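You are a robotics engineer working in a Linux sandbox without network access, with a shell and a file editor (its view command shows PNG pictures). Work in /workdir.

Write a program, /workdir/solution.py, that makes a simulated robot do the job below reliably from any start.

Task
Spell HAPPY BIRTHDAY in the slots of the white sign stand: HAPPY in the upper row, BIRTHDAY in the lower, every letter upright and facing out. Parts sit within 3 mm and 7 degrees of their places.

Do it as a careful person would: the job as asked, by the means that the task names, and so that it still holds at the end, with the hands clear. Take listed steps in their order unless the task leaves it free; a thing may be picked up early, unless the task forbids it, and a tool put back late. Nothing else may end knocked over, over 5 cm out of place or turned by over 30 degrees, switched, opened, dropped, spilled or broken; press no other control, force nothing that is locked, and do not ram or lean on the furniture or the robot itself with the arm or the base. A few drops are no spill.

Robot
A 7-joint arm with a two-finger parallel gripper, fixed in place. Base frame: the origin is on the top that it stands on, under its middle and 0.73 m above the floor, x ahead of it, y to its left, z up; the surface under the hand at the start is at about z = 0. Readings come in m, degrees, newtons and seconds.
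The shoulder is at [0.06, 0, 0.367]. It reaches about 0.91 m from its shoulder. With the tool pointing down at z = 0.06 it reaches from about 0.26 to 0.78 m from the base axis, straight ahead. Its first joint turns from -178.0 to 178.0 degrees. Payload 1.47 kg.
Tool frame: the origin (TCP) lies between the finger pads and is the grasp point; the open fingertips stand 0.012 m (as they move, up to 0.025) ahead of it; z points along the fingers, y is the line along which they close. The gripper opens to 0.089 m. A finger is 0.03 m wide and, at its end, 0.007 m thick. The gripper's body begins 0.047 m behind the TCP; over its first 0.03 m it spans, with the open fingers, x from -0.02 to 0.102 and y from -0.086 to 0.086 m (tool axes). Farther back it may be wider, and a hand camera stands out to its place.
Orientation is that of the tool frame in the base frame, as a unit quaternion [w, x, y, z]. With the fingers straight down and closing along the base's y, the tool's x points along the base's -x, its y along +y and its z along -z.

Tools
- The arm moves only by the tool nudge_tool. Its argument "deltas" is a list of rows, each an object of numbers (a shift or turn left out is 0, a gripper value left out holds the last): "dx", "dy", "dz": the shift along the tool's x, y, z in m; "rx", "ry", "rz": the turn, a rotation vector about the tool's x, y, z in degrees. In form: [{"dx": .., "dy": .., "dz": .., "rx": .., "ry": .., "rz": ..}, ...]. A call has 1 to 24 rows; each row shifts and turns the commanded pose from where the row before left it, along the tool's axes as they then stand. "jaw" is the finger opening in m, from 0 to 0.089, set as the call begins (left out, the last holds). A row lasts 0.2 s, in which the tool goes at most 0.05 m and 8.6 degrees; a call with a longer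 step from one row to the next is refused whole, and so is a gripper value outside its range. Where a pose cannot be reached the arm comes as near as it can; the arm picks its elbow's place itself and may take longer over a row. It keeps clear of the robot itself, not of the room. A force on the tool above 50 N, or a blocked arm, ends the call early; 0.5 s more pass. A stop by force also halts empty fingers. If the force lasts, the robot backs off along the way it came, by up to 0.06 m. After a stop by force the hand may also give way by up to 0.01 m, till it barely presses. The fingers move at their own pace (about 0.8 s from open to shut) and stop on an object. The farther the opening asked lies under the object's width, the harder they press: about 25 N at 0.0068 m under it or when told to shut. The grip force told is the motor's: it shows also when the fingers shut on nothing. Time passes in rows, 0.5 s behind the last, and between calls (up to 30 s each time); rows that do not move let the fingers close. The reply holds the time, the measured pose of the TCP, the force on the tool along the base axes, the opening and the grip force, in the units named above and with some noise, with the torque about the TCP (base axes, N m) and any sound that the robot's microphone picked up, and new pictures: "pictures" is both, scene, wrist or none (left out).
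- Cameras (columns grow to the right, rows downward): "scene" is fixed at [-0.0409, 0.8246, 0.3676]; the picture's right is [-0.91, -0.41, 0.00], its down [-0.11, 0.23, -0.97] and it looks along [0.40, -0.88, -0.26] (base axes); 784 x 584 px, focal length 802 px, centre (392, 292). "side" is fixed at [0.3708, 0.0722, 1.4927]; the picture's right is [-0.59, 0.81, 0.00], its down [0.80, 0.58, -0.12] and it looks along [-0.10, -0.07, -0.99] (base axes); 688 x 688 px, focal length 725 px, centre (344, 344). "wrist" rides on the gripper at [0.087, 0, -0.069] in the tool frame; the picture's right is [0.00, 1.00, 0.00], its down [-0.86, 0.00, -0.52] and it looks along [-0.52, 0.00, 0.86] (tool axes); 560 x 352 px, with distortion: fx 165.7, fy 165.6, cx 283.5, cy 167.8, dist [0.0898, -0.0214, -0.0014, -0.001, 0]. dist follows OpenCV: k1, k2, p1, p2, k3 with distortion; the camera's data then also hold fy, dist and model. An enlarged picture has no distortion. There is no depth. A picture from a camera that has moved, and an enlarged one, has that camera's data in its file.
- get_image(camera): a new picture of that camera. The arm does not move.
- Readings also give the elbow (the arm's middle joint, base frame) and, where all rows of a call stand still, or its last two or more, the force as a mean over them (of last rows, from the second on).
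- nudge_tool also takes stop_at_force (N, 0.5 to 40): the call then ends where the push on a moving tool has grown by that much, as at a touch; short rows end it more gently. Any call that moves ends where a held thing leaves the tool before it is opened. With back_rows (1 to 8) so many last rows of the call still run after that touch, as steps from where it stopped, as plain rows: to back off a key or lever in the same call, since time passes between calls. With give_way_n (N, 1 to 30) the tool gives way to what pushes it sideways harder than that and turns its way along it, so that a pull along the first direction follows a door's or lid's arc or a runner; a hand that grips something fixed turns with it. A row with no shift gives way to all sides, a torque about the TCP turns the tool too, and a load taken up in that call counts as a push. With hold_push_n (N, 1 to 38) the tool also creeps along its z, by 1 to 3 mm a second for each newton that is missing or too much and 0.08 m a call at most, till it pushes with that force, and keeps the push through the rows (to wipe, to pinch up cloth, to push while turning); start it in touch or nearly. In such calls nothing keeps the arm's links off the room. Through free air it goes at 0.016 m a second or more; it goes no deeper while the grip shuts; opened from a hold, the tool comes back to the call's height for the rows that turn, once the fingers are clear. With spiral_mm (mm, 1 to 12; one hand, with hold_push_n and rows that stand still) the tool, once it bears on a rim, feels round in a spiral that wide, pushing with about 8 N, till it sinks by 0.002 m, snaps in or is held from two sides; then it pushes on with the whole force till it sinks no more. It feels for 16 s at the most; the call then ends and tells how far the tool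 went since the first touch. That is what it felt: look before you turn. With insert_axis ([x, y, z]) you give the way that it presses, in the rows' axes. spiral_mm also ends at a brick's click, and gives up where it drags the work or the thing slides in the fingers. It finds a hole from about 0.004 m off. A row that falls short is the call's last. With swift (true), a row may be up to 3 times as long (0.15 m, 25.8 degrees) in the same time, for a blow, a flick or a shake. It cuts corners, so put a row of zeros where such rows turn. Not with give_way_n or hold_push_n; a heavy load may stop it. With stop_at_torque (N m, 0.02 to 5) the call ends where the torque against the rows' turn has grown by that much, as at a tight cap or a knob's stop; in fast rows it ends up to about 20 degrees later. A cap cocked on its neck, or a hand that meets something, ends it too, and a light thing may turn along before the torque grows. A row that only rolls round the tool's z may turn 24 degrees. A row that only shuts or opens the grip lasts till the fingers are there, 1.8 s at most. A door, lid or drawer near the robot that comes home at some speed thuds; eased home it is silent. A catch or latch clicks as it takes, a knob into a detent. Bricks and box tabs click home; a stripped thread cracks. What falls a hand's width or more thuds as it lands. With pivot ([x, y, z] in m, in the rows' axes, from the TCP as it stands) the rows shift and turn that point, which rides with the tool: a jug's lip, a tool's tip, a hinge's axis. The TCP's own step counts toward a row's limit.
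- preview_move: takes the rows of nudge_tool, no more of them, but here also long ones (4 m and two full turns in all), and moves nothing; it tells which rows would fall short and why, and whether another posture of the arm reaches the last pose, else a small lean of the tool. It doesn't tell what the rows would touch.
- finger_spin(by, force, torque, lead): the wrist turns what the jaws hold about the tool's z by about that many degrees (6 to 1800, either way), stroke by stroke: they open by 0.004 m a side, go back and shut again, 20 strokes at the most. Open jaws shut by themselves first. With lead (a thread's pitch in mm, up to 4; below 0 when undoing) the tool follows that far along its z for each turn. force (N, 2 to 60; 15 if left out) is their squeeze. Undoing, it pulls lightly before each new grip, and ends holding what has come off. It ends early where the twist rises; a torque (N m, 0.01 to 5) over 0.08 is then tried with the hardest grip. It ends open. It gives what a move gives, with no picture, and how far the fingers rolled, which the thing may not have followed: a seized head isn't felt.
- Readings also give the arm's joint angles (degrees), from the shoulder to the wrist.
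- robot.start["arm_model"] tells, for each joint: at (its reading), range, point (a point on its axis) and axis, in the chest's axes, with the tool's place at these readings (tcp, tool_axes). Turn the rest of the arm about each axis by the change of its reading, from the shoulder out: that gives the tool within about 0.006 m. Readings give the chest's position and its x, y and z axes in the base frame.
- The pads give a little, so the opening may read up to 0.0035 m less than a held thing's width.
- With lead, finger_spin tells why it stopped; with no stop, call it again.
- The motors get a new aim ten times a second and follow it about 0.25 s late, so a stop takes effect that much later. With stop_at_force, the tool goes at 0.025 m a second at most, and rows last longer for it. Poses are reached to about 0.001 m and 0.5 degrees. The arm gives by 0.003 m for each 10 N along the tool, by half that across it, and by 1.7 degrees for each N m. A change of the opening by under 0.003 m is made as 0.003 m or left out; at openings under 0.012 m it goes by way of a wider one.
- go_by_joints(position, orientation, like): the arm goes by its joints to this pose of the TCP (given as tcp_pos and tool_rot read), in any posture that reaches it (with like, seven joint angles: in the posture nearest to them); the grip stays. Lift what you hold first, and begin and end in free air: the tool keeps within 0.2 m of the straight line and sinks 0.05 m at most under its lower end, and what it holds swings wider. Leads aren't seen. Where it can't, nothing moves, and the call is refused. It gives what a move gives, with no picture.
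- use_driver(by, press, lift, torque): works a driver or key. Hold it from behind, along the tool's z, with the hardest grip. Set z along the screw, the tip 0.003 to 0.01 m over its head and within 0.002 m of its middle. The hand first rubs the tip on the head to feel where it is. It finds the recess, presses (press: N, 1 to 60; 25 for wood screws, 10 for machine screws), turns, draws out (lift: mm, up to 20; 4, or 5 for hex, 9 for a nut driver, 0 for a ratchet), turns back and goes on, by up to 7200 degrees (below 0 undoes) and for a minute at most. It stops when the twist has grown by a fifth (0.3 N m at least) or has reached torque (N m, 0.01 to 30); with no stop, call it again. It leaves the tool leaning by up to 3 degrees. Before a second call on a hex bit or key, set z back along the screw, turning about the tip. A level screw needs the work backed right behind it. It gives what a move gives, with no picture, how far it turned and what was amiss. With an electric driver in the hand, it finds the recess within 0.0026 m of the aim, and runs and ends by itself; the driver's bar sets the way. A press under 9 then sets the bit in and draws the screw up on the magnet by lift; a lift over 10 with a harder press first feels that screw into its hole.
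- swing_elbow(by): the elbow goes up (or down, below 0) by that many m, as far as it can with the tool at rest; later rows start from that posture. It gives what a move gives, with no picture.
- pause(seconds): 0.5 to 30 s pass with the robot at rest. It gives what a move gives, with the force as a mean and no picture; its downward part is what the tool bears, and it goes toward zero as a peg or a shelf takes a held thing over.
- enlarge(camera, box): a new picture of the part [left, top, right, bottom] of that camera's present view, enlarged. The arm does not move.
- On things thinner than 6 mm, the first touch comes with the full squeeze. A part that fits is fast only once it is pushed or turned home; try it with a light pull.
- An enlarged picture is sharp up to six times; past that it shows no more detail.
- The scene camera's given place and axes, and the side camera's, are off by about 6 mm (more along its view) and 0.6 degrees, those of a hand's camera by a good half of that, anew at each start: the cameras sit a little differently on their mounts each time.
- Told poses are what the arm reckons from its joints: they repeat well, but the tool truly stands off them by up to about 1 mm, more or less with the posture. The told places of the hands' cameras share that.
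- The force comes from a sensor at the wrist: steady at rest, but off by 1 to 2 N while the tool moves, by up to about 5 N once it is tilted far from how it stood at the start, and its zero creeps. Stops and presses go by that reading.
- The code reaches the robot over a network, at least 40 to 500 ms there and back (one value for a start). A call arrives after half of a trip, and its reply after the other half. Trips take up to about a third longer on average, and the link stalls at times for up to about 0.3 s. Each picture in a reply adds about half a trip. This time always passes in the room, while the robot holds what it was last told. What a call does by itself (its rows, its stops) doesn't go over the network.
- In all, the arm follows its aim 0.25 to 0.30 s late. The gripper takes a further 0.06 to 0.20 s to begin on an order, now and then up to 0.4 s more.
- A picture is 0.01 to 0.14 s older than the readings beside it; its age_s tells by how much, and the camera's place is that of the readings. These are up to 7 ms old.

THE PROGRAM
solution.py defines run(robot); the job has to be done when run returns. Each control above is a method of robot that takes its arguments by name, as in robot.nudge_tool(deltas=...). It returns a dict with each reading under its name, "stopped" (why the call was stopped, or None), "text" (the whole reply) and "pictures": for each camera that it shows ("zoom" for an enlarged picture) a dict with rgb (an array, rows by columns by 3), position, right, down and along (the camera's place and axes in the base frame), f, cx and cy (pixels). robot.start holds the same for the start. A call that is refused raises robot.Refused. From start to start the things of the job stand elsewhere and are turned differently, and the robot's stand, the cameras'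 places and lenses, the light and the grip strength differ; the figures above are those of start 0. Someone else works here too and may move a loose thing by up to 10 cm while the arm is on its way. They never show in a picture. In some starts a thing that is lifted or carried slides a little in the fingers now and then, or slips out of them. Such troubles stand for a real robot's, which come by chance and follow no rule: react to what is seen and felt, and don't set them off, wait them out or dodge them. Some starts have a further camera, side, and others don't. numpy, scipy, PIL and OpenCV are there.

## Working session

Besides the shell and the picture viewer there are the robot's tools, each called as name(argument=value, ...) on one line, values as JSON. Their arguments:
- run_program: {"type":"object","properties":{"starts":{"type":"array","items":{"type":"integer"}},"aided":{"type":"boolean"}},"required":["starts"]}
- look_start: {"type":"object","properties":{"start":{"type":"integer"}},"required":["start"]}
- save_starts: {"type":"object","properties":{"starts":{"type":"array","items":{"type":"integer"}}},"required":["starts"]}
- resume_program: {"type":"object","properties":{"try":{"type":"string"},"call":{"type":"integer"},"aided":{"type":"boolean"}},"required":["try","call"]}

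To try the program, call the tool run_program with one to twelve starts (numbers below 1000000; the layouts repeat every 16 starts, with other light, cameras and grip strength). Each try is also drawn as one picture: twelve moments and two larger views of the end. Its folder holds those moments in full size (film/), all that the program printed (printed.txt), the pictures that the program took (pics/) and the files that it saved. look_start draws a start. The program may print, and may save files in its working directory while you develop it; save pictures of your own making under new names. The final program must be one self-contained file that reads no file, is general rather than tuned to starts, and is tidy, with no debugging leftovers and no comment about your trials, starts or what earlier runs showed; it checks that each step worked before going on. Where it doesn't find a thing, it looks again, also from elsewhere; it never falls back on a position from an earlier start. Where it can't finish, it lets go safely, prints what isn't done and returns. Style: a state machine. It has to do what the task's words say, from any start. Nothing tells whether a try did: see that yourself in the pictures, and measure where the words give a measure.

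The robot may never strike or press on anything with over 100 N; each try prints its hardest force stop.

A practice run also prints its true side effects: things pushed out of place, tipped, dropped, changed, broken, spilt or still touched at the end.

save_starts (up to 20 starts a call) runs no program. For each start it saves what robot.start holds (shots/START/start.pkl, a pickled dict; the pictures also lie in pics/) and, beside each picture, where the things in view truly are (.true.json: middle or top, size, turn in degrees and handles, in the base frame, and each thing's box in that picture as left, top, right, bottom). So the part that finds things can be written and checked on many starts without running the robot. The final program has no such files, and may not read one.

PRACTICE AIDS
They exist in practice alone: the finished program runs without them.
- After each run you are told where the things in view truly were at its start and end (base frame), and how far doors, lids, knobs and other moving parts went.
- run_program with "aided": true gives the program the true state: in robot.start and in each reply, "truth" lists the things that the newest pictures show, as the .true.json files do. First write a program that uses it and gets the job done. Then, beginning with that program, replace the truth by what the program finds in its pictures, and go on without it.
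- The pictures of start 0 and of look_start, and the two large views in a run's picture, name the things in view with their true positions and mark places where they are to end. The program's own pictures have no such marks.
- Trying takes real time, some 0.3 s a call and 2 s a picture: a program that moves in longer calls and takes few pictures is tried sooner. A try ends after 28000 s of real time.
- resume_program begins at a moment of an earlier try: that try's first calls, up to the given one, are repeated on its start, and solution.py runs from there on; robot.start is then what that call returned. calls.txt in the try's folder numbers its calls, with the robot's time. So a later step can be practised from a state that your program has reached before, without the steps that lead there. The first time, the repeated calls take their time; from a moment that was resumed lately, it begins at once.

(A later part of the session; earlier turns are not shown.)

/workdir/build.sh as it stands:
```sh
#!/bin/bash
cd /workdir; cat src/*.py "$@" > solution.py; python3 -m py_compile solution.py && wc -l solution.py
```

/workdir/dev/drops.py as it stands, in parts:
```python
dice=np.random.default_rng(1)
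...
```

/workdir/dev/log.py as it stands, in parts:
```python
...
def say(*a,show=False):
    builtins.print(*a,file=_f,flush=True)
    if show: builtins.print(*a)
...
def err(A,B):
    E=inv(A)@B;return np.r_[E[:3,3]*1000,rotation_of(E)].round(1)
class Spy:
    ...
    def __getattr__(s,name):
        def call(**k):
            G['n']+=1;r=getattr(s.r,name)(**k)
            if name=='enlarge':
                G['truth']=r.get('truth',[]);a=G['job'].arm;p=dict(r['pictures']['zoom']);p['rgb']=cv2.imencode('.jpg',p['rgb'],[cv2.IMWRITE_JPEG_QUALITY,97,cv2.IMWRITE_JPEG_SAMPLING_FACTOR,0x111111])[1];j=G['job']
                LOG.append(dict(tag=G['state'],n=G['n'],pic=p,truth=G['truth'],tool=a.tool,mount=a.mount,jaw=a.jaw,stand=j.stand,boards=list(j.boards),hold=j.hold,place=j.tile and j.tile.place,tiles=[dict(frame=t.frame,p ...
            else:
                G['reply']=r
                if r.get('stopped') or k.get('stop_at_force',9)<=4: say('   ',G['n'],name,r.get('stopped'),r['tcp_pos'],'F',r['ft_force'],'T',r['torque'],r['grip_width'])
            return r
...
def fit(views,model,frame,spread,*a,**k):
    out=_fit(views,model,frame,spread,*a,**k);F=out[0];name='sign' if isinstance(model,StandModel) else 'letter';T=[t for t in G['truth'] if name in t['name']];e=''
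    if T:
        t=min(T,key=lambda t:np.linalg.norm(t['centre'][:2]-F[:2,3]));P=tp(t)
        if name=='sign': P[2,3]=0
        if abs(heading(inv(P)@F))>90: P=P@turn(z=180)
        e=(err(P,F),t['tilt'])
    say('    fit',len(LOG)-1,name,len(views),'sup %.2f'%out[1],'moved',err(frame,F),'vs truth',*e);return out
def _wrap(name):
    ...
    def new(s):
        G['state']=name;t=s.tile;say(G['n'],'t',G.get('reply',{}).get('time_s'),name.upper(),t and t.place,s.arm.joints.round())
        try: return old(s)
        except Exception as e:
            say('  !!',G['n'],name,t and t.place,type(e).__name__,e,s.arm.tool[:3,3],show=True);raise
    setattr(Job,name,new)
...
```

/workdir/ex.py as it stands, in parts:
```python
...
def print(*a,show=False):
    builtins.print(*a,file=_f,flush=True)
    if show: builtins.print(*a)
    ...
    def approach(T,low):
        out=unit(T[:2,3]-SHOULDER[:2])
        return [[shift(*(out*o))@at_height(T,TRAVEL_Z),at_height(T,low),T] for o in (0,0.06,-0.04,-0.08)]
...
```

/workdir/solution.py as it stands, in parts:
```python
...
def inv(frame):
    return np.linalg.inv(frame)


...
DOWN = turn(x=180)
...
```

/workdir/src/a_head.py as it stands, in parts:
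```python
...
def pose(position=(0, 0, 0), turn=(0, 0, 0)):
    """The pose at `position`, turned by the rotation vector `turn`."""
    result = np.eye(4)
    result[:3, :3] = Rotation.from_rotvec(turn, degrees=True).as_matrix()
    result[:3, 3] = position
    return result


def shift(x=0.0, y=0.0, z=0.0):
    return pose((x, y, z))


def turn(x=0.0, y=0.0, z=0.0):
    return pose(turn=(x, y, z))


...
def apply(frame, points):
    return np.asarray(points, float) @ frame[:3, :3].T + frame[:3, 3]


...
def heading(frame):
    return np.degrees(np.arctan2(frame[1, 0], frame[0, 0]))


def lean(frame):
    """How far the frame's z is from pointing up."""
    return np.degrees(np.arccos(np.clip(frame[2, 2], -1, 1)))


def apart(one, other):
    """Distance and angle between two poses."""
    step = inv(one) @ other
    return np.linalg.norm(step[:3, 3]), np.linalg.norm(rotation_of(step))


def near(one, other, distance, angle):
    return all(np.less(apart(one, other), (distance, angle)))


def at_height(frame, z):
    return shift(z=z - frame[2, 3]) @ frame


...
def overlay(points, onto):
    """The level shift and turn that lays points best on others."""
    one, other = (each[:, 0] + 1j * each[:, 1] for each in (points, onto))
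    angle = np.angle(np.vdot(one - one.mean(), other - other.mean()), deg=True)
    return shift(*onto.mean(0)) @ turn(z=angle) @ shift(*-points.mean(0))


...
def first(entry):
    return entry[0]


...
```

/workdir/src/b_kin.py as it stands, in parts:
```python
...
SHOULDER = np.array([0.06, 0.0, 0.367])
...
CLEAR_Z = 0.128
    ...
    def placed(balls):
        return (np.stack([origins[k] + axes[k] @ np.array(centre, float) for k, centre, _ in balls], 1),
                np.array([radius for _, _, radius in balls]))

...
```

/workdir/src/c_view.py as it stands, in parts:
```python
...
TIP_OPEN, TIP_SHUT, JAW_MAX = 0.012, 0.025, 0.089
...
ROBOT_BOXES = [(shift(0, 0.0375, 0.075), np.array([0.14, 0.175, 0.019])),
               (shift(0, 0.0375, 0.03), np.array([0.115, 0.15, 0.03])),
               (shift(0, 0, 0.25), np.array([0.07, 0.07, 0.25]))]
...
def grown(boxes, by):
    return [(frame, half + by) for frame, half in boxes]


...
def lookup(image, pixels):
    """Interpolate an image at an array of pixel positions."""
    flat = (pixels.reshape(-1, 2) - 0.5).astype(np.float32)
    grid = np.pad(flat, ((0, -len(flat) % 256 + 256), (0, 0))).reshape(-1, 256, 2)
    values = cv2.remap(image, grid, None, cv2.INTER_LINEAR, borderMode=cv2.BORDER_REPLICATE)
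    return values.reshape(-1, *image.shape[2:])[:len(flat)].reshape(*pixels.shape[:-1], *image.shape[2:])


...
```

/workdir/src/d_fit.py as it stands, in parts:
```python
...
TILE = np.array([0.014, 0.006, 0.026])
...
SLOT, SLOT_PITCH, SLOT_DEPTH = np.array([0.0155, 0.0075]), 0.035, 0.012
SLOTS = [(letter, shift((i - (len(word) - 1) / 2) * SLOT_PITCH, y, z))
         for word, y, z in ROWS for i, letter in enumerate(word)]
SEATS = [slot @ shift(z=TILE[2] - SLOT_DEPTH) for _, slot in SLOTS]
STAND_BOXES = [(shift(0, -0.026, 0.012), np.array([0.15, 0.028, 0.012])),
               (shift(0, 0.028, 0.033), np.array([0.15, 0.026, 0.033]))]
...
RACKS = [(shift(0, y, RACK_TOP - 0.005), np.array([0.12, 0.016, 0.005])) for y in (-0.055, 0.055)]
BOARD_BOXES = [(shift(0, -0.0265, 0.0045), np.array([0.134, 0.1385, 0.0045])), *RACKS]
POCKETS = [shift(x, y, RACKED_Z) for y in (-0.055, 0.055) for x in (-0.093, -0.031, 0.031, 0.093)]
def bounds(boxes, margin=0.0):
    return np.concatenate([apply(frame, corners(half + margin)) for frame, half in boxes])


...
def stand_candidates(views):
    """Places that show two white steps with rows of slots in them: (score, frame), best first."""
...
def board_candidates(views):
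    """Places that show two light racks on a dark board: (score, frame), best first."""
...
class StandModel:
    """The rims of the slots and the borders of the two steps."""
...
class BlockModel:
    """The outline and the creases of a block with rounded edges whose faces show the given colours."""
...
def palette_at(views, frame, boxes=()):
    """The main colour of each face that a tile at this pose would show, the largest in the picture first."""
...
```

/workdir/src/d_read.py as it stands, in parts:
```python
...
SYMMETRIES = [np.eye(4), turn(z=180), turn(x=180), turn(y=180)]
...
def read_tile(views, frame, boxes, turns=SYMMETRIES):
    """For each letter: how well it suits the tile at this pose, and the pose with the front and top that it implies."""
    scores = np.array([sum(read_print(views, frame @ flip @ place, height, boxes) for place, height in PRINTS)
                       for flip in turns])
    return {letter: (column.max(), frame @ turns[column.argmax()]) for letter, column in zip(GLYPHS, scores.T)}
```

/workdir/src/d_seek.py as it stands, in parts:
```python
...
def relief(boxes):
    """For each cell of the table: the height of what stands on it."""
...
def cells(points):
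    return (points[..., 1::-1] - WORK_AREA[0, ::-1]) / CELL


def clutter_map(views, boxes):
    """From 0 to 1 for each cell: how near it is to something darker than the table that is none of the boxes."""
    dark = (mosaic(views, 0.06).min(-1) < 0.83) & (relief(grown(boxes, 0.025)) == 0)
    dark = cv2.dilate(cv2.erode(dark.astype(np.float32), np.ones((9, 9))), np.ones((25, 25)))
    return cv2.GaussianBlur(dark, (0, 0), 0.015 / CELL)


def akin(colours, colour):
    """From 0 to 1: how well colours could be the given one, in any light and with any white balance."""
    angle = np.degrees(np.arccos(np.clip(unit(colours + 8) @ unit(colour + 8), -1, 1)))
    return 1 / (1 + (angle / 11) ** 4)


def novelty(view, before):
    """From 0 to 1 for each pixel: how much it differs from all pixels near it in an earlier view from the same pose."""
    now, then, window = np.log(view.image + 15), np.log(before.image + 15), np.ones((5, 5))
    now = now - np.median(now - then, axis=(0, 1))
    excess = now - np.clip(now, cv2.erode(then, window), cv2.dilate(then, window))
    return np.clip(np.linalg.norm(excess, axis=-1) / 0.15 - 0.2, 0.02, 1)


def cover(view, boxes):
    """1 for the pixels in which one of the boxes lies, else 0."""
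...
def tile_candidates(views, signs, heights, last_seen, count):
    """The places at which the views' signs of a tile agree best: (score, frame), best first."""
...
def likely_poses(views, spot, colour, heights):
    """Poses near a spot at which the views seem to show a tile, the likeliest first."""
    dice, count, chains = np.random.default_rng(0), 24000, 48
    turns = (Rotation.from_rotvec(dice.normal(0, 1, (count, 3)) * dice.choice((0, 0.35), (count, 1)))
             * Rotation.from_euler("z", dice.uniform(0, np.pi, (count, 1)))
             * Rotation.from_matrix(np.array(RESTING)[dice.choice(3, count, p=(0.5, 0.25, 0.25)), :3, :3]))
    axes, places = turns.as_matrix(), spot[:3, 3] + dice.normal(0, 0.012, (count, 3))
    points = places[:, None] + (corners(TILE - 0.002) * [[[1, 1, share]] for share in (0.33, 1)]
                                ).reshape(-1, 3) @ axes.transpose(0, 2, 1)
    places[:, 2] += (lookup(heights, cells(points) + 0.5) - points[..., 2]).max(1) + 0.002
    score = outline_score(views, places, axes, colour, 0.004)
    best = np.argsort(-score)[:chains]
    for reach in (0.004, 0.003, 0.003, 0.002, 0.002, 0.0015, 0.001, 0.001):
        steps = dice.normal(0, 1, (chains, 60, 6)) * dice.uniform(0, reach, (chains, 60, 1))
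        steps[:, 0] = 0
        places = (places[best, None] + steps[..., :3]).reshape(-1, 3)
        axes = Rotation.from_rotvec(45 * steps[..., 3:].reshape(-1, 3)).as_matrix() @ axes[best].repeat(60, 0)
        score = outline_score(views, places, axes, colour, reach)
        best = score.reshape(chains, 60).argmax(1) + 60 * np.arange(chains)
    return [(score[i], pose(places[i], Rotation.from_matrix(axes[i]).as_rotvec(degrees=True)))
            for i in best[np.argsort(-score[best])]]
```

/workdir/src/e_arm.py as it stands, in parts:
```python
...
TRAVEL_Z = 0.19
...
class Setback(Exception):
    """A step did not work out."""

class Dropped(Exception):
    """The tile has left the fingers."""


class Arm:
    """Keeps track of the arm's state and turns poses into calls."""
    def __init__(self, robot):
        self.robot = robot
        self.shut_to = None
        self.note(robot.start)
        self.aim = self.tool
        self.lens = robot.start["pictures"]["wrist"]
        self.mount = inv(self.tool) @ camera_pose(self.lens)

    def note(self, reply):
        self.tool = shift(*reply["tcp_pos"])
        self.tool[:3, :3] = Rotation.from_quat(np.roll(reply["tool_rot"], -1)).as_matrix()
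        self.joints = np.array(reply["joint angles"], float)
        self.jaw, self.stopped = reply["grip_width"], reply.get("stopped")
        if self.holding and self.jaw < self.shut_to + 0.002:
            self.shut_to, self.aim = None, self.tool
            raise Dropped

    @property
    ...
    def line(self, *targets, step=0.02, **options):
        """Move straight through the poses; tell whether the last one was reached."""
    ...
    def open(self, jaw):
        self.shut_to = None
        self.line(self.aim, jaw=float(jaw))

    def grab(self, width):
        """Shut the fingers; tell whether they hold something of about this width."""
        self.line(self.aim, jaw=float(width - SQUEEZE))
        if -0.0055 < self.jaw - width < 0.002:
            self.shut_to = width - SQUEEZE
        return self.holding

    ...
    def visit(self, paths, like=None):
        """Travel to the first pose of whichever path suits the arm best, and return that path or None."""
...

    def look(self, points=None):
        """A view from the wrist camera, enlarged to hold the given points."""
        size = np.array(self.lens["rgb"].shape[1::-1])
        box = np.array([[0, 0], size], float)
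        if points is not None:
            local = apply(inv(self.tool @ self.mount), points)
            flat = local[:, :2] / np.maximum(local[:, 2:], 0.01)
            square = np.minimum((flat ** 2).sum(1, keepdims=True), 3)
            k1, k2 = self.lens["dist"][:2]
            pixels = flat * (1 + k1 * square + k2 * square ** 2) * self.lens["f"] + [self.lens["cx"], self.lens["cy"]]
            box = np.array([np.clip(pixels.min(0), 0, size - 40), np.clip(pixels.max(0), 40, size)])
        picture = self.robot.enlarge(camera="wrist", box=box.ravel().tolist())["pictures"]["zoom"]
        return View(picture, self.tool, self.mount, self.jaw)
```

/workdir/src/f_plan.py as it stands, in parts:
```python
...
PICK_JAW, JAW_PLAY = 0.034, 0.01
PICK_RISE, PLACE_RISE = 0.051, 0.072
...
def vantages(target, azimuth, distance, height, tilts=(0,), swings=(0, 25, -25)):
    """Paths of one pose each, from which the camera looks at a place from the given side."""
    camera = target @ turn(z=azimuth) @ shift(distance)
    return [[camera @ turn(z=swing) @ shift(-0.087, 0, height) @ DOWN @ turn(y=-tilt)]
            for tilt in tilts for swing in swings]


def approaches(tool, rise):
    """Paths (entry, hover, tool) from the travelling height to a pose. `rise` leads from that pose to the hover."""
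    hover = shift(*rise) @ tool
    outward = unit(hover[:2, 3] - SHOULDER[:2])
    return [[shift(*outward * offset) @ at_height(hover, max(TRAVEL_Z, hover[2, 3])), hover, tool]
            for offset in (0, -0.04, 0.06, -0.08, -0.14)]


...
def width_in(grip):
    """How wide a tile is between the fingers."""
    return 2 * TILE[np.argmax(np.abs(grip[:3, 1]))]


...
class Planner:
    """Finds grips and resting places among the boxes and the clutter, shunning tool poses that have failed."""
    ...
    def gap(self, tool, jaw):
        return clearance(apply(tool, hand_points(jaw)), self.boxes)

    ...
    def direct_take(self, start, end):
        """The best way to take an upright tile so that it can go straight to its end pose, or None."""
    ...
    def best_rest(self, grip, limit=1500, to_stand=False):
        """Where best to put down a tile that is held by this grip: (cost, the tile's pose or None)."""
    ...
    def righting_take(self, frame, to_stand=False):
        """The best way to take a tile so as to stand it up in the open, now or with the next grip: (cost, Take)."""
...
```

```bash
cd /workdir && cat > src/g_job.py <<'E'


# ---------------------------------------------------------------- the job

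OVERVIEW = [shift(SHOULDER[0]) @ turn(z=azimuth) @ shift(radius, 0, height) @ DOWN @ turn(y=21)
            for radius, height, azimuths in ((0.39, 0.385, (-60, -20, 20, 60)), (0.44, 0.3, (72, 36, 0, -36, -72)))
            for azimuth in azimuths]
# Where to aim, from the middle of a slot, in one go after the other.
NUDGES = np.array([(0, 0), (0.8, 0), (-0.8, 0), (0, 1), (0, -1), (0, 0), (1.5, 0), (-1.5, 0), (0.8, 1.2), (-0.8, -1.2),
                   (0.8, -1.2), (-0.8, 1.2), (2.2, 0), (-2.2, 0), (0, 2), (0, -2)]) / 1000
# How far a tile may be from where it is thought to be: shifts and turns, to be tried one after the other.
MEASURED = [[0.0005, 0.0005, 0.0005, 1, 1, 1]]
GUESSED = [[0.002, 0.002, 0.002, 4, 4, 4]]
STANDS_ABOUT = [[0.003, 0.003, 0.0005, 0.7, 0.7, 2], [0.007, 0.007, 0.001, 2, 2, 5]]
IN_SLOT = [[0.0007, 0.0007, 0.002, 3, 2, 1.5], [0.001, 0.001, 0.006, 5, 4, 2]]
MAX_SURVEYS, MAX_SETBACKS, MAX_INSPECTIONS, MAX_STEPS = 4, 9, 4, 400


class State(enum.Enum):
    """Each state is handled by the method of Job that bears its name."""

    SURVEY = enum.auto()
    TAKE_STOCK = enum.auto()
    CHOOSE = enum.auto()
    PICK = enum.auto()
    CARRY = enum.auto()
    INSERT = enum.auto()
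    CHECK = enum.auto()
    BACK_OFF = enum.auto()
    PUT_DOWN = enum.auto()
    SEARCH = enum.auto()
    EXAMINE = enum.auto()
    INSPECT = enum.auto()
    FINISH = enum.auto()
    DONE = enum.auto()


class Tile:
    """What is known of a tile. Unless it is located, its frame only tells where it was last."""

    def __init__(self, frame, palette, reading):
        self.frame, self.reading = frame, reading
        self.colour = max(palette, key=lambda colour: akin(np.array(palette), colour).sum())
        self.place = None
        self.located, self.seated = True, False
        self.setbacks, self.tried = 0, []

    @property
    def letter(self):
        return SLOTS[self.place][0]

    def lose(self, near_to):
        self.frame, self.located, self.seated = near_to, False, False


class Job:
    def __init__(self, robot):
        self.arm = Arm(robot)
        self.stand, self.boards, self.tiles = None, [], []
        self.overview, self.clutter = [], None
        self.tile, self.hold, self.spots = None, None, []
        self.rounds = collections.Counter()

    def run(self):
        state = State.SURVEY
        while state is not State.DONE:
            self.rounds[state] += 1
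            if self.rounds.total() == MAX_STEPS:
                state = State.FINISH
            try:
                state = getattr(self, state.name.lower())()
            except (Setback, self.arm.robot.Refused) as setback:
                print(f"{state.name}: {setback}")
                if isinstance(setback, Dropped):
                    self.tile.lose(self.arm.tool @ self.hold)
                state = State.DONE if state is State.FINISH else State.BACK_OFF

    # ------------------------------------------------------------ what is known

    def things(self, but=None):
        """Boxes that fill all known things."""
        return [*ROBOT_BOXES, *self.furnishings(but)]

    def furnishings(self, but=None):
        return [*placed(self.stand, STAND_BOXES), *(box for board in self.boards for box in placed(board, BOARD_BOXES)),
                *((tile.frame, TILE) for tile in self.tiles if tile.located and tile is not but)]

    def seat(self, tile):
        return self.stand @ SEATS[tile.place]

    def stand_model(self):
        return StandModel([SEATS[tile.place] for tile in self.tiles if tile.seated])

    def planner(self):
        return Planner(self.things(self.tile), self.clutter, self.boards, self.tile.tried)

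    def move_stand(self, frame):
        self.stand = pose((*frame[:2, 3], 0), (0, 0, heading(frame)))
        for tile in self.tiles:
            if tile.seated:
                tile.frame = self.seat(tile)

    def refit(self, views, tile, frame, spreads):
        """Fit a tile near a pose: its frame there, and the share of its edges that the views bear out."""
        boxes = grown(self.things(tile), 0.0003)
        model = BlockModel([tile.colour, *palette_at(views, frame, boxes)[:3]])
        best, most = frame, 0.0
        for spread in spreads:
            found, support, _ = fit(views, model, frame, spread, boxes)
            if support > most + 0.04:
                best, most = found, support
            if most > 0.85:
                break
        return best, most

    def recognise(self, views, tile, frame, turns):
        """The pose that its letter gives the tile, or None if what the views show at this pose is another thing."""
        boxes = grown(self.things(tile), 0.0003)
        reading = read_tile(views, frame, boxes, turns)
        score, frame = reading[tile.letter]
        reads = score > max(-0.15, max(other for other, _ in reading.values()) - 0.1)
        return frame if reads and any(akin(colour, tile.colour) > 0.3
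                                      for colour in palette_at(views, frame, boxes)) else None

    # ------------------------------------------------------------ looking

    def look_over(self, tools):
        return [self.arm.look() for tool in tools if self.arm.visit([[tool]], like=np.zeros(7))]

    def look_around(self, middle, azimuths, distance, height, points):
        """Enlarged views of the points from several sides of a place on the table."""
        return [self.arm.look(points) for azimuth in azimuths
                if self.arm.visit([*vantages(middle, azimuth, distance, height, (8,), (0, 30, -30)),
                                   *vantages(middle, azimuth, 0.06, height)])]

    def look_at_stand(self, frame):
        boxes = [*STAND_BOXES, *((SEATS[tile.place], TILE) for tile in self.tiles if tile.seated)]
        return self.look_around(frame, (0, 90, 180, 270), 0.15, 0.21, bounds(placed(frame, boxes), 0.01))

    def find_stand(self, views):
        """Look at the likely places from four sides. The first success also tells how the camera sits."""
        mount_spread = [0.002, 0.002, 0.003, 0.4, 0.4, 0.4] if self.stand is None else [0] * 6
        for score, frame in stand_candidates(views):
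            close = self.look_at_stand(frame) if score > 0.2 else []
            if len(close) >= 2:
                frame, support, change = fit(close, self.stand_model(), frame, [0.005, 0.005, 0, 0, 0, 2],
                                             mount_spread=mount_spread)
                if support > 0.55:
                    self.arm.mount = self.arm.mount @ change
                    for view in views:
                        view.mount = self.arm.mount
                    self.move_stand(frame)
                    return True
        return False

    def read_board(self, board, slant):
        """Look at a board from both sides; keep it and its tiles if it holds any."""
        views = [self.arm.look(bounds([(board @ rack @ shift(z=0.02), half + 0.004 + [0, 0, 0.022])], 0.005))
                 for azimuth in (slant - 90, slant + 90)
                 if self.arm.visit(vantages(board, azimuth, 0.17, 0.2, (15, 0), (0, 25, -25, 70, -70)))
                 for rack, half in RACKS]
        found = {}
        for spread in (0.006, 0.003):
            for i, pocket in enumerate(POCKETS):
                boxes = placed(board, RACKS + [(other, TILE + spread / 2) for other in POCKETS if other is not pocket])
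                palette = palette_at(views, board @ pocket, boxes)[:3]
                if palette and i not in found:
                    frame, support, _ = fit(views, BlockModel(palette), board @ pocket,
                                            [spread, spread, 0.002, 1.5, 1.5, 3], boxes)
                    reading = read_tile(views, frame, boxes, SYMMETRIES[:2])
                    if support > 0.5 and max(score for score, _ in reading.values()) > 0.1:
                        found[i] = Tile(frame, palette_at(views, frame, boxes)[:3] or palette, reading)
            if len(found) < 3:
                return
            board = overlay(np.array([POCKETS[i][:3, 3] for i in found]),
                            np.array([tile.frame[:3, 3] for tile in found.values()]))
        self.boards.append(board)
        self.tiles += found.values()

    def assign(self):
        """Give each place the tile that reads most like its letter; tell whether all places have one."""
        if not self.tiles:
            return False
        scores = np.array([[tile.reading[letter][0] - max(score for score, _ in tile.reading.values())
                            for tile in self.tiles] for letter, _ in SLOTS])
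        for place, i in zip(*linear_sum_assignment(-np.maximum(scores, -0.05))):
            if scores[place, i] > -0.03:
                self.tiles[i].place, self.tiles[i].frame = place, self.tiles[i].reading[SLOTS[place][0]][1]
        return sum(tile.place is not None for tile in self.tiles) == len(SLOTS)

    def follow_boards(self, views):
        """Where a board has been moved, take note of its new place and that of the tiles on it."""
        found = [at_height(frame @ turn(z=flip), board[2, 3]) for score, frame in board_candidates(views)
                 for board in self.boards[:1] for flip in (0, 180) if score > 0.2]
        for i, board in enumerate(self.boards):
            now = next((frame for frame in found if near(frame, board, 0.15, 60)), board)
            if not near(now, board, 0.012, 5):
                self.boards[i] = now
                for tile in self.tiles:
                    if any(near(tile.frame, board @ pocket, 0.012, 181) for pocket in POCKETS):
                        tile.frame = now @ inv(board) @ tile.frame

    def look_again(self):
        """Take the overview anew and see whether the stand, the boards or other things have been moved."""
        views = self.look_over([view.tool for view in self.overview])
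        if views:
            self.find_stand(views)
            self.follow_boards(views)
            self.clutter = clutter_map(views, self.things())
        return views

    def measure_hold(self):
        """See how the tile sits in the fingers, between whose faces it may have slid and turned."""
        arm, across = self.arm, np.abs(self.hold[1, :3]) > 0.7
        spreads = [[*np.where(across, 0.0007, slide), *np.where(across, twist, 0.5)]
                   for slide, twist in ((0.001, 1.5), (0.004, 4), (0.008, 15))]
        held = arm.tool @ self.hold
        held, support = self.refit([arm.look(bounds([(held, TILE)], 0.012))], self.tile, held, spreads)
        if support > 0.45:
            self.hold = inv(arm.tool) @ held
        return support > 0.45

    def sight_slot(self):
        """The frame of the held tile's slot as it is seen from here, or None."""
        slot = SLOTS[self.tile.place][1]
        view = self.arm.look(bounds([(self.stand @ slot, np.array([0.06, 0.05, 0]))]))
        for off, twist in ((0.0015, 0.4), (0.008, 3)):
            stand, support, _ = fit([view], self.stand_model(), self.stand, [off, off, 0.001, 0.15, 0.15, twist],
                                    [(self.arm.tool @ self.hold, TILE + 0.001)])
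            if support > 0.6:
                self.move_stand(stand)
                return stand @ slot
        return None

    def sits_well(self, views, tile):
        frame, support = self.refit(views, tile, tile.frame, IN_SLOT)
        return support > 0.45 and near(frame, tile.frame, 0.0028, 5.5)

    # ------------------------------------------------------------ the states

    def survey(self):
        """Look over the table, each time from other places, and find the stand."""
        if self.rounds[State.SURVEY] > MAX_SURVEYS:
            return State.FINISH
        aside = turn(z=(0, 12, -12)[(self.rounds[State.SURVEY] - 1) % 3])
        self.overview = self.look_over([aside @ tool for tool in OVERVIEW])
        return State.TAKE_STOCK if self.overview and self.find_stand(self.overview) else State.SURVEY

    def take_stock(self):
        """Find the boards and read their tiles."""
        self.boards, self.tiles = [], []
        for score, board in board_candidates(self.overview):
            if len(self.boards) < 2 and score > 0.2:
                self.read_board(board, slant=(0, 20, -20)[(self.rounds[State.TAKE_STOCK] - 1) % 3])
        self.clutter = clutter_map(self.overview, self.things())
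        return State.CHOOSE if self.assign() or self.rounds[State.SURVEY] == MAX_SURVEYS else State.SURVEY

    def choose(self):
        """Go on with the first place that is still empty."""
        waiting = [tile for tile in self.tiles
                   if tile.place is not None and not tile.seated and tile.setbacks < MAX_SETBACKS]
        if not waiting:
            return State.INSPECT
        self.tile = min(waiting, key=lambda tile: tile.place)
        if self.tile.located:
            return State.PICK
        self.spots = [self.tile.frame]
        return State.SEARCH if self.tile.frame[2, 3] > 0.11 else State.EXAMINE

    def pick(self):
        """Take the tile: so that it can go into its slot, or else so that it can be stood up."""
        arm, tile, planner = self.arm, self.tile, self.planner()
        direct = planner.direct_take(tile.frame, self.seat(tile)) if lean(tile.frame) < 30 else None
        take = direct or planner.righting_take(tile.frame)[1]
        if take is None:
            tile.setbacks += 3
            raise Setback(f"there is no room to grip the {tile.letter}")
        tile.tried.append(take.tool)
        arm.approach(take.tool, take.rise, jaw=take.jaw)
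        views = [arm.look(bounds([(tile.frame, TILE)], 0.025))]
        frame, support = self.refit(views, tile, tile.frame, STANDS_ABOUT if direct else MEASURED)
        if support < 0.45 or self.recognise(views, tile, frame, SYMMETRIES[:1]) is None:
            tile.setbacks += 1
            tile.lose(tile.frame)
            arm.withdraw()
            return State.SEARCH
        tool = frame @ inv(tile.frame) @ take.tool
        self.hold = inv(take.tool) @ take.gripped
        tile.lose(frame)
        arm.descend(tool, take.rise)
        if not arm.grab(width_in(inv(self.hold))):
            arm.open(take.jaw)
            raise Setback(f"the {tile.letter} was not gripped")
        if not arm.withdraw():
            raise Setback(f"the {tile.letter} was not lifted")
        if not direct:
            return State.PUT_DOWN
        return State.CARRY

    def carry(self):
        seat = self.seat(self.tile)
        self.arm.approach(seat @ inv(self.hold), seat[:3, 2] * PLACE_RISE)
        return State.INSERT

    def insert(self):
        """Lower the tile gently into its slot; where it meets the rim, lift it, look and aim a little to the side."""
        arm, tile = self.arm, self.tile
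        for nudge in NUDGES:
            if not self.measure_hold():
                raise Setback(f"the {tile.letter} has slid out of true in the fingers")
            slot = self.sight_slot()
            if slot is None:
                arm.withdraw()
                believed = self.stand
                self.look_again()
                if near(believed, self.stand, 0.005, 2):
                    raise Setback("the slot is not seen")
                return State.CARRY
            if self.planner().gap(self.seat(tile) @ inv(self.hold), 2 * TILE[1]) < 0.0005:
                raise Setback(f"the {tile.letter} has slid too far in the fingers")
            hover, above, entered, home = (slot @ shift(*nudge, TILE[2] - depth) @ inv(self.hold)
                                           for depth in (SLOT_DEPTH - PLACE_RISE, -0.003, 0.005, SLOT_DEPTH - 0.0005))
            arm.way_out[0] = hover
            if arm.line(hover, above, step=0.012, stop_at_force=5):
                arm.line(entered, step=0.001, stop_at_force=3)
                if not arm.stopped:
                    arm.line(home, step=0.0015, stop_at_force=4)
            depth = -apply(inv(slot) @ arm.tool @ self.hold, [0, 0, -TILE[2]])[2]
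            if depth > (0.0065 if arm.stopped else 0.003):
                arm.open(2 * TILE[1] + JAW_PLAY)
                tile.frame, tile.located, tile.seated = self.seat(tile), True, True
                arm.line(hover, step=0.015)
                return State.CHECK
            arm.line(hover, step=0.015)
        raise Setback(f"the {tile.letter} does not go into its slot")

    def check(self):
        tile = self.tile
        views = [self.arm.look(bounds([(tile.frame, TILE)], 0.025))]
        self.arm.withdraw()
        if not self.sits_well(views, tile):
            tile.setbacks += 1
            tile.lose(tile.frame)
        return State.CHOOSE

    def back_off(self):
        """After a setback: get the hand clear, and get rid of a held tile so that it can be taken anew."""
        arm, tile = self.arm, self.tile
        if tile is None:
            return State.SURVEY
        tile.setbacks += 1
        if arm.holding and tile.setbacks > MAX_SETBACKS:
            tile.lose(arm.let_go() @ self.hold)
        arm.withdraw()
        return State.PUT_DOWN if arm.holding else State.CHOOSE

    def put_down(self):
        """Put the held tile on a free part of a mat, upright if the grip allows it."""
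        arm, tile = self.arm, self.tile
        self.measure_hold()
        _, rest = self.planner().best_rest(inv(self.hold))
        if rest is None:
            raise Setback(f"there is no place to put the {tile.letter} down")
        tile.tried.append(rest @ inv(self.hold))
        arm.approach(rest @ inv(self.hold), [0, 0, PICK_RISE])
        self.measure_hold()
        tool = rest @ inv(self.hold)
        arm.way_out[0] = shift(z=PICK_RISE) @ tool
        if arm.line(arm.way_out[0], shift(z=0.007) @ tool, step=0.01, stop_at_force=4):
            arm.line(shift(z=-0.006) @ tool, step=0.0007, stop_at_force=2.5)
        arm.open(width_in(inv(self.hold)) + JAW_PLAY)
        tile.lose(rest)
        arm.withdraw()
        self.rounds[tile] += 1
        tile.setbacks += self.rounds[tile] > 3
        return State.CHOOSE

    def search(self):
        """List the places at which the overview shows something new in the lost tile's colour."""
        tile = self.tile
        self.arm.open(JAW_MAX)
        views = self.look_again()
        known = [(other.frame, TILE + 0.003) for other in self.tiles if other.located]
        pockets = [(board @ pocket, TILE + 0.003) for board in self.boards for pocket in POCKETS]
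        signs = [akin(view.image, tile.colour) * (1 - cover(view, known)) * (1 - 0.75 * cover(view, pockets))
                 * novelty(view, min(self.overview, key=lambda before: apart(before.tool, view.tool)))
                 for view in views]
        found = tile_candidates(views, signs, relief(self.furnishings()), tile.frame, 4) if views else []
        self.spots = [spot for score, spot in sorted([*found, (0.12, tile.frame)], key=first)[::-1] if score > 0.02]
        return State.EXAMINE

    def examine(self):
        """Look at the next likely spot from all sides, and if the tile is there find out how it lies."""
        tile = self.tile
        if not self.spots:
            tile.setbacks += 1
            return State.SEARCH if tile.setbacks < MAX_SETBACKS else State.CHOOSE
        spot, heights = shift(*self.spots.pop(0)[:2, 3]), relief(self.furnishings())
        top = lookup(heights, cells(bounds([(spot, TILE)], 0.015))).max() + 2 * TILE[2]
        outward = np.degrees(np.arctan2(*(spot[:2, 3] - SHOULDER[:2])[::-1]))
        views = self.look_around(spot, outward + np.arange(45, 360, 90), 0.13, 0.17,
                                 bounds([(spot @ shift(z=top / 2), np.array([0.055, 0.055, top / 2]))]))
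        poses = [frame for frame in likely_poses(views, spot, tile.colour, heights)
                 if not any(other.located and near(other.frame, frame, 0.011, 181) for other in self.tiles)]
        frame, support = self.refit(views, tile, poses[0], GUESSED) if poses else (None, 0)
        if support < 0.45:
            return State.EXAMINE
        telling = frame[:2, 2 if 45 < lean(frame) < 135 else 1]
        views += self.look_around(shift(*frame[:2, 3]), np.degrees(np.arctan2(*telling[::-1])) + np.array([0, 180]),
                                  0.16, 0.16, bounds([(frame, TILE)], 0.015))
        frame, support = self.refit(views, tile, frame, GUESSED)
        frame = self.recognise(views, tile, frame, SYMMETRIES)
        if support < 0.45 or frame is None:
            return State.EXAMINE
        tile.located, tile.seated = True, near(frame, self.seat(tile), 0.003, 6)
        tile.frame = self.seat(tile) if tile.seated else frame
        return State.CHOOSE

    def inspect(self):
        """See that every letter still sits in its slot."""
        seated = [tile for tile in self.tiles if tile.seated]
        if not seated or self.rounds[State.INSPECT] > MAX_INSPECTIONS:
            return State.FINISH
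        views = self.look_at_stand(self.stand)
        stand, support, _ = fit(views, self.stand_model(), self.stand, [0.002, 0.002, 0, 0, 0, 0.7])
        if support < 0.5:
            self.look_again()
            return State.INSPECT
        self.move_stand(stand)
        doubtful = [tile for tile in seated if not self.sits_well(views, tile)]
        for tile in doubtful:
            tile.lose(tile.frame)
        return State.CHOOSE if doubtful else State.FINISH

    def finish(self):
        """Tell what is not done, and leave the hand empty and clear."""
        filled = {tile.place for tile in self.tiles if tile.seated}
        for place, (letter, _) in enumerate(SLOTS):
            if place not in filled:
                word, index = ("BIRTHDAY", place) if place < 8 else ("HAPPY", place - 8)
                print(f"Not done: the {letter}, letter {index + 1} of {word}, is not known to be in its slot.")
        if self.arm.holding:
            self.arm.let_go()
        self.arm.withdraw()
        return State.DONE


def run(robot):
    Job(robot).run()
E
python3 - <<'E'
s=open('src/e_arm.py').read()
s=s.replace('''class Dropped(Exception):''','''class Dropped(Setback):''').replace('''            raise Dropped
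''','''            raise Dropped("the tile has slipped out of the fingers")
''').replace('''        self.shut_to = None
        self.note(robot.start)''','''        self.shut_to = None
        self.way_out = []
        self.note(robot.start)''')
s=s.replace('''    def look(self, points=None):''','''    def approach(self, tool, rise, **options):
        """Go to the hover that lies by `rise` above a pose, and keep the way back in mind."""
        path = self.visit(approaches(tool, rise))
        if path is None:
            raise Setback("the arm cannot get there")
        self.way_out = path[1::-1]
        if not self.line(path[1], step=0.015, **options):
            raise Setback("the way down is blocked")

    def descend(self, tool, rise):
        """Go down gently from the hover to a pose; a touch just short of it will do."""
        self.way_out[0] = shift(*rise) @ tool
        if not self.line(self.way_out[0], tool, step=0.01, stop_at_force=6):
            if not near(self.tool, tool, 0.003, 3):
                raise Setback("the fingers cannot get down to the tile")
            self.line(shift(z=0.001) @ self.aim)

    def withdraw(self):
        """Go back up by the way that the hand came down; tell whether it is up."""
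        way = [tool for tool in self.way_out if tool[2, 3] > self.tool[2, 3] + 0.001]
        if way and not self.line(*way):
            self.line(at_height(self.aim, way[-1][2, 3]))
        self.way_out = []
        return self.tool[2, 3] > CLEAR_Z

    def let_go(self):
        """Lower a held tile until it touches something, and release it; return the tool's pose there."""
        self.way_out = [at_height(self.aim, max(self.aim[2, 3], TRAVEL_Z))]
        self.line(at_height(self.aim, 0.02), step=0.005, stop_at_force=3)
        self.open(min(self.jaw + JAW_PLAY, JAW_MAX))
        return self.tool

    def look(self, points=None):''')
open('src/e_arm.py','w').write(s)
s=open('src/d_seek.py').read()
s=s.replace("dice, count, chains = np.random.default_rng(0), 24000, 48","dice, count, chains = np.random.default_rng(0), 40000, 40")
s=s.replace("spot[:3, 3] + dice.normal(0, 0.012, (count, 3))","spot[:3, 3] + dice.normal(0, 1, (count, 3)) * dice.choice((0.01, 0.025), (count, 1))")
s=s.replace('''    return [(score[i], pose(places[i], Rotation.from_matrix(axes[i]).as_rotvec(degrees=True)))
            for i in best[np.argsort(-score[best])]]''','''    return [pose(places[i], Rotation.from_matrix(axes[i]).as_rotvec(degrees=True))
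            for i in best[np.argsort(-score[best])]]''')
s=s.replace('''    """Poses near a spot at which the views seem to show a tile, the likeliest first."""
''','''    """Poses near a spot at which the views seem to show a tile, the likeliest first."""
    if len(views) < 2:
        return []
''')
open('src/d_seek.py','w').write(s)
s=open('dev/log.py').read()
s=s.replace("tiles=[dict(frame=t.frame,palette=t.palette,place=t.place,seated=t.seated)","tiles=[dict(frame=t.frame if t.located else None,last=t.frame,palette=[t.colour],place=t.place,seated=t.seated)")
s=s.replace("e=(err(P,F),t['tilt'])","e=(err(P,F),t['tilt']) if t['tilt']<8 else (((F[:3,3]-P[:3,3])*1000).round(1),'lean %.0f/%d'%(lean(F),t['tilt']))")
s=s.replace("if name in t['name']]","if name in t['name'] and 'board' not in t['name']]")
s=s.replace("say('  !!',G['n'],name,t and t.place,type(e).__name__,e,s.arm.tool[:3,3],show=True);raise","say('  !!',G['n'],name,t and t.place,type(e).__name__,e,s.arm.tool[:3,3],show=True);raise")
open('dev/log.py','w').write(s)
E
python3 --version; ./build.sh dev/log.py
```

```text
Python 3.13.15
1722 solution.py
```

```bash
cd /workdir && python3 - <<'E'
s=open('src/g_job.py').read()
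s=s.replace("if self.rounds.total() == MAX_STEPS:","if sum(self.rounds.values()) > MAX_STEPS:")
s=s.replace('''        self.rounds[tile] += 1
        tile.setbacks += self.rounds[tile] > 3
''','''        tile.put_downs += 1
        tile.setbacks += tile.put_downs > 3
''').replace("self.setbacks, self.tried = 0, []","self.setbacks, self.put_downs, self.tried = 0, 0, []")
s=s.replace('''        """Go on with the first place that is still empty."""''','''        """Fill the lower row before the upper one would be in the hand's way; within a row, put off what is hard."""''')
s=s.replace("self.tile = min(waiting, key=lambda tile: tile.place)","self.tile = min(waiting, key=lambda tile: (SEATS[tile.place][2, 3], tile.setbacks // 4, tile.place))")
open('src/g_job.py','w').write(s)
E
cat > dev/drops2.py <<'E'

_carry0=Job.carry;DROPPED=set();dice=None
def _carry(s):
    global dice,PLAN
    arm=s.arm;tile=s.tile
    if dice is None: dice=np.random.default_rng(int(abs(s.stand[1,3])*1e4));PLAN=set(dice.choice(13,4,replace=False))
    if tile.place not in PLAN or tile.place in DROPPED: return _carry0(s)
    DROPPED.add(tile.place);seat=s.seat(tile);a=arm.tool[:3,3];G['state']='dropping'
    for _ in range(20):
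        u=dice.uniform(0,1);P=shift(*((seat[:2,3]-a[:2])*u+dice.normal(0,.01,2)))@arm.tool
        if arm.visit([[P@turn(z=d)] for d in dice.permutation([0,30,-30,60,-60])]): break
    v=dice.normal(0,.03,2);arm.shut_to=None;arm.line(shift(*v)@arm.aim@turn(*dice.normal(0,4,3)),step=.012,jaw=.02)
    say(G['n'],'TEST DROP',tile.place,arm.tool[:3,3]);raise Dropped('test')
Job.carry=_carry
E
./build.sh dev/log.py dev/drops2.py
```

```text
1736 solution.py
```

run_program(starts=[8,11,12,3], aided=true)

```text
start 8: the program ran to its end; ended at 1788 s after 930 calls; force stops 0; side effects: none; picture: runs/021_start8/film.png
truly, at the start (base frame, m): sign stand middle [0.214, 0.275, 0.033], turned -93.0 degrees; letter tile middle [0.295, -0.068, 0.035], turned -91.0 degrees; letter tile middle [0.29, 0.506, 0.035], turned -89.0 degrees; letter tile middle [0.395, 0.694, 0.035], turned 91.0 degrees; letter tile middle [0.406, -0.008, 0.035], turned -91.0 degrees; letter tile middle [0.298, 0.056, 0.035], turned -91.0 degrees; letter tile middle [0.404, -0.132, 0.035], turned -91.0 degrees; letter tile middle [0.286, 0.63, 0.035], turned -89.0 degrees; letter tile middle [0.398, 0.57, 0.035], turned -89.0 degrees; letter tile middle [0.285, 0.692, 0.035], turned 91.0 degrees; letter tile middle [0.399, 0.508, 0.035], turned -89.0 degrees; letter tile middle [0.405, -0.07, 0.035], turned -91.0 degrees; letter tile middle [0.294, -0.13, 0.035], turned -91.0 degrees; letter tile middle [0.396, 0.632, 0.035], turned -89.0 degrees; favour jar lid middle [0.565, 0.35, 0.081], turned 90.0 degrees; favour jar middle [0.565, 0.35, 0.043], turned 90.0 degrees
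truly, at the end (base frame, m): sign stand middle [0.214, 0.275, 0.033], turned -93.0 degrees; letter tile middle [0.182, 0.259, 0.038], turned -93.0 degrees; letter tile middle [0.245, 0.309, 0.08], turned -93.0 degrees; letter tile middle [0.242, 0.239, 0.08], turned -93.0 degrees; letter tile middle [0.244, 0.274, 0.08], turned -93.0 degrees; letter tile middle [0.177, 0.154, 0.038], turned -93.0 degrees; letter tile middle [0.189, 0.399, 0.038], turned -93.0 degrees; letter tile middle [0.187, 0.364, 0.038], turned -93.0 degrees; letter tile middle [0.186, 0.329, 0.038], turned -93.0 degrees; letter tile middle [0.184, 0.294, 0.038], turned -93.0 degrees; letter tile middle [0.247, 0.343, 0.08], turned -93.0 degrees; letter tile middle [0.181, 0.224, 0.038], turned -93.0 degrees; letter tile middle [0.179, 0.189, 0.038], turned -93.0 degrees; letter tile middle [0.241, 0.204, 0.08], turned -93.0 degrees; spare letter middle [0.288, 0.568, 0.035], turned -88.0 degrees; spare letter middle [0.297, -0.006, 0.035], turned -92.0 degrees
CARRY: test
CARRY: test
  !! 246 pick 2 Setback the R was not gripped [0.31 0.44 0.02]
PICK: the R was not gripped
  !! 265 pick 2 Setback the R was not gripped [0.31 0.44 0.02]
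PICK: the R was not gripped
  !! 284 pick 2 Setback the R was not gripped [0.31 0.44 0.03]
PICK: the R was not gripped
CARRY: test
  !! 423 pick 6 Setback the fingers cannot get down to the tile [0.17 0.02 0.07]
PICK: the fingers cannot get down to the tile
CARRY: test
end 930 1787.9 13 [1, 2, 1, 4, 1]

start 11: the program ran to its end; ended at 1375 s after 824 calls; force stops 0; side effects: none; picture: runs/021_start11/film.png
truly, at the start (base frame, m): sign stand middle [0.214, 0.279, 0.033], turned -86.0 degrees; letter tile middle [0.306, -0.062, 0.035], turned -91.0 degrees; letter tile middle [0.265, 0.497, 0.035], turned -90.0 degrees; letter tile middle [0.375, 0.683, 0.035], turned 90.0 degrees; letter tile middle [0.417, -0.002, 0.035], turned -91.0 degrees; letter tile middle [0.309, 0.062, 0.035], turned -91.0 degrees; letter tile middle [0.415, -0.126, 0.035], turned -91.0 degrees; letter tile middle [0.265, 0.621, 0.035], turned -90.0 degrees; letter tile middle [0.375, 0.559, 0.035], turned -90.0 degrees; letter tile middle [0.265, 0.683, 0.035], turned 90.0 degrees; letter tile middle [0.375, 0.497, 0.035], turned -90.0 degrees; letter tile middle [0.416, -0.064, 0.035], turned -91.0 degrees; letter tile middle [0.305, -0.124, 0.035], turned -91.0 degrees; letter tile middle [0.375, 0.621, 0.035], turned -90.0 degrees; spare letter middle [0.265, 0.559, 0.035], turned -90.0 degrees; favour jar lid middle [0.565, 0.35, 0.081], turned 90.0 degrees
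truly, at the end (base frame, m): sign stand middle [0.214, 0.279, 0.033], turned -86.0 degrees; letter tile middle [0.185, 0.26, 0.038], turned -86.0 degrees; letter tile middle [0.242, 0.316, 0.08], turned -86.0 degrees; letter tile middle [0.247, 0.246, 0.08], turned -86.0 degrees; letter tile middle [0.244, 0.281, 0.08], turned -86.0 degrees; letter tile middle [0.193, 0.154, 0.038], turned -86.0 degrees; letter tile middle [0.175, 0.399, 0.038], turned -86.0 degrees; letter tile middle [0.177, 0.365, 0.038], turned -86.0 degrees; letter tile middle [0.18, 0.33, 0.038], turned -86.0 degrees; letter tile middle [0.182, 0.294, 0.038], turned -86.0 degrees; letter tile middle [0.24, 0.351, 0.08], turned -86.0 degrees; letter tile middle [0.188, 0.224, 0.038], turned -86.0 degrees; letter tile middle [0.19, 0.189, 0.038], turned -86.0 degrees; letter tile middle [0.249, 0.211, 0.08], turned -86.0 degrees; spare letter middle [0.265, 0.559, 0.035], turned -90.0 degrees; spare letter middle [0.307, 0.0, 0.035], turned -91.0 degrees
CARRY: test
CARRY: test
CARRY: test
CARRY: test
end 824 1374.6 13 [1, 1, 1, 1]

start 12: the program ran to its end; ended at 1546 s after 849 calls; force stops 0; side effects: none; picture: runs/021_start12/film.png
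truly, at the start (base frame, m): sign stand middle [0.272, -0.223, 0.033], turned -95.0 degrees; letter tile middle [0.222, -0.568, 0.035], turned -91.0 degrees; letter tile middle [0.245, -0.006, 0.035], turned -89.0 degrees; letter tile middle [0.351, 0.182, 0.035], turned 91.0 degrees; letter tile middle [0.333, -0.507, 0.035], turned -91.0 degrees; letter tile middle [0.224, -0.444, 0.035], turned -91.0 degrees; letter tile middle [0.331, -0.631, 0.035], turned -91.0 degrees; letter tile middle [0.243, 0.118, 0.035], turned -89.0 degrees; letter tile middle [0.354, 0.058, 0.035], turned -89.0 degrees; letter tile middle [0.242, 0.18, 0.035], turned 91.0 degrees; letter tile middle [0.355, -0.004, 0.035], turned -89.0 degrees; letter tile middle [0.332, -0.569, 0.035], turned -91.0 degrees; letter tile middle [0.221, -0.63, 0.035], turned -91.0 degrees; letter tile middle [0.353, 0.12, 0.035], turned -89.0 degrees; favour jar lid middle [0.515, -0.15, 0.081], turned 90.0 degrees; spare letter middle [0.334, -0.445, 0.035], turned -91.0 degrees
truly, at the end (base frame, m): sign stand middle [0.272, -0.223, 0.033], turned -95.0 degrees; letter tile middle [0.239, -0.238, 0.038], turned -96.0 degrees; letter tile middle [0.304, -0.191, 0.08], turned -96.0 degrees; letter tile middle [0.299, -0.26, 0.08], turned -95.0 degrees; letter tile middle [0.302, -0.226, 0.08], turned -95.0 degrees; letter tile middle [0.229, -0.342, 0.038], turned -96.0 degrees; letter tile middle [0.251, -0.099, 0.038], turned -95.0 degrees; letter tile middle [0.249, -0.133, 0.038], turned -95.0 degrees; letter tile middle [0.245, -0.168, 0.038], turned -95.0 degrees; letter tile middle [0.242, -0.203, 0.038], turned -95.0 degrees; letter tile middle [0.308, -0.157, 0.08], turned -95.0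 degrees; letter tile middle [0.236, -0.273, 0.038], turned -95.0 degrees; letter tile middle [0.233, -0.307, 0.038], turned -95.0 degrees; letter tile middle [0.295, -0.295, 0.08], turned -95.0 degrees; spare letter middle [0.334, -0.445, 0.035], turned -91.0 degrees; spare letter middle [0.223, -0.506, 0.035], turned -91.0 degrees
CARRY: test
CARRY: test
  !! 307 pick 6 Setback the A was not gripped [ 0.31 -0.41  0.03]
PICK: the A was not gripped
  !! 326 pick 6 Setback the A was not gripped [ 0.31 -0.41  0.03]
PICK: the A was not gripped
  !! 345 pick 6 Setback the A was not gripped [ 0.31 -0.41  0.04]
PICK: the A was not gripped
  !! 386 pick 6 Setback the A was not gripped [ 0.31 -0.41  0.04]
PICK: the A was not gripped
  !! 405 pick 6 Setback the A was not gripped [ 0.31 -0.41  0.04]
PICK: the A was not gripped
  !! 422 pick 6 Setback the fingers cannot get down to the tile [ 0.28 -0.42  0.04]
PICK: the fingers cannot get down to the tile
CARRY: test
CARRY: test
end 849 1546.2 13 [1, 7, 1, 1, 1]

start 3: the program ran to its end; ended at 1595 s after 777 calls; force stops 0; side effects: none; picture: runs/021_start3/film.png
truly, at the start (base frame, m): sign stand middle [0.291, -0.173, 0.033], turned -89.0 degrees; letter tile middle [0.265, -0.511, 0.035], turned -90.0 degrees; letter tile middle [0.265, 0.047, 0.035], turned -90.0 degrees; letter tile middle [0.375, 0.233, 0.035], turned 90.0 degrees; letter tile middle [0.375, -0.449, 0.035], turned -90.0 degrees; letter tile middle [0.265, -0.387, 0.035], turned -90.0 degrees; letter tile middle [0.375, -0.573, 0.035], turned -90.0 degrees; letter tile middle [0.265, 0.171, 0.035], turned -90.0 degrees; letter tile middle [0.375, 0.109, 0.035], turned -90.0 degrees; letter tile middle [0.265, 0.233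, 0.035], turned 90.0 degrees; letter tile middle [0.375, 0.047, 0.035], turned -90.0 degrees; letter tile middle [0.375, -0.511, 0.035], turned -90.0 degrees; letter tile middle [0.265, -0.573, 0.035], turned -90.0 degrees; letter tile middle [0.375, 0.171, 0.035], turned -90.0 degrees; favour jar lid middle [0.565, -0.1, 0.081], turned 90.0 degrees; favour jar middle [0.565, -0.1, 0.043], turned 90.0 degrees
truly, at the end (base frame, m): sign stand middle [0.291, -0.173, 0.033], turned -89.0 degrees; letter tile middle [0.265, -0.511, 0.035], turned -90.0 degrees; letter tile middle [0.261, -0.261, 0.038], turned -89.0 degrees; letter tile middle [0.321, -0.172, 0.08], turned -89.0 degrees; letter tile middle [0.322, -0.207, 0.08], turned -89.0 degrees; letter tile middle [0.322, -0.242, 0.08], turned -89.0 degrees; letter tile middle [0.258, -0.051, 0.038], turned -89.0 degrees; letter tile middle [0.258, -0.085, 0.038], turned -89.0 degrees; letter tile middle [0.259, -0.121, 0.038], turned -89.0 degrees; letter tile middle [0.259, -0.156, 0.038], turned -89.0 degrees; letter tile middle [0.274, -0.071, 0.038], turned -12.0 degrees; letter tile middle [0.26, -0.226, 0.038], turned -89.0 degrees; letter tile middle [0.32, -0.137, 0.08], turned -89.0 degrees; letter tile middle [0.268, -0.202, 0.038], turned -174.0 degrees; spare letter middle [0.319, -0.102, 0.08], turned -89.0 degrees; spare letter middle [0.375, -0.387, 0.035], turned -90.0 degrees
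CARRY: test
CARRY: test
  !! 285 pick 4 Setback there is no room to grip the H [ 0.28 -0.14  0.16]
PICK: there is no room to grip the H
CARRY: test
  !! 374 pick 7 Setback there is no room to grip the Y [ 0.3  -0.26  0.16]
PICK: there is no room to grip the Y
  !! 374 pick 4 Setback there is no room to grip the H [ 0.3  -0.26  0.16]
PICK: there is no room to grip the H
  !! 374 pick 7 Setback there is no room to grip the Y [ 0.3  -0.26  0.16]
PICK: there is no room to grip the Y
CARRY: test
Not done: the H, letter 5 of BIRTHDAY, is not known to be in its slot.
Not done: the Y, letter 8 of BIRTHDAY, is not known to be in its slot.
end 777 1595.0 11 [9, 9, 1, 1]
```

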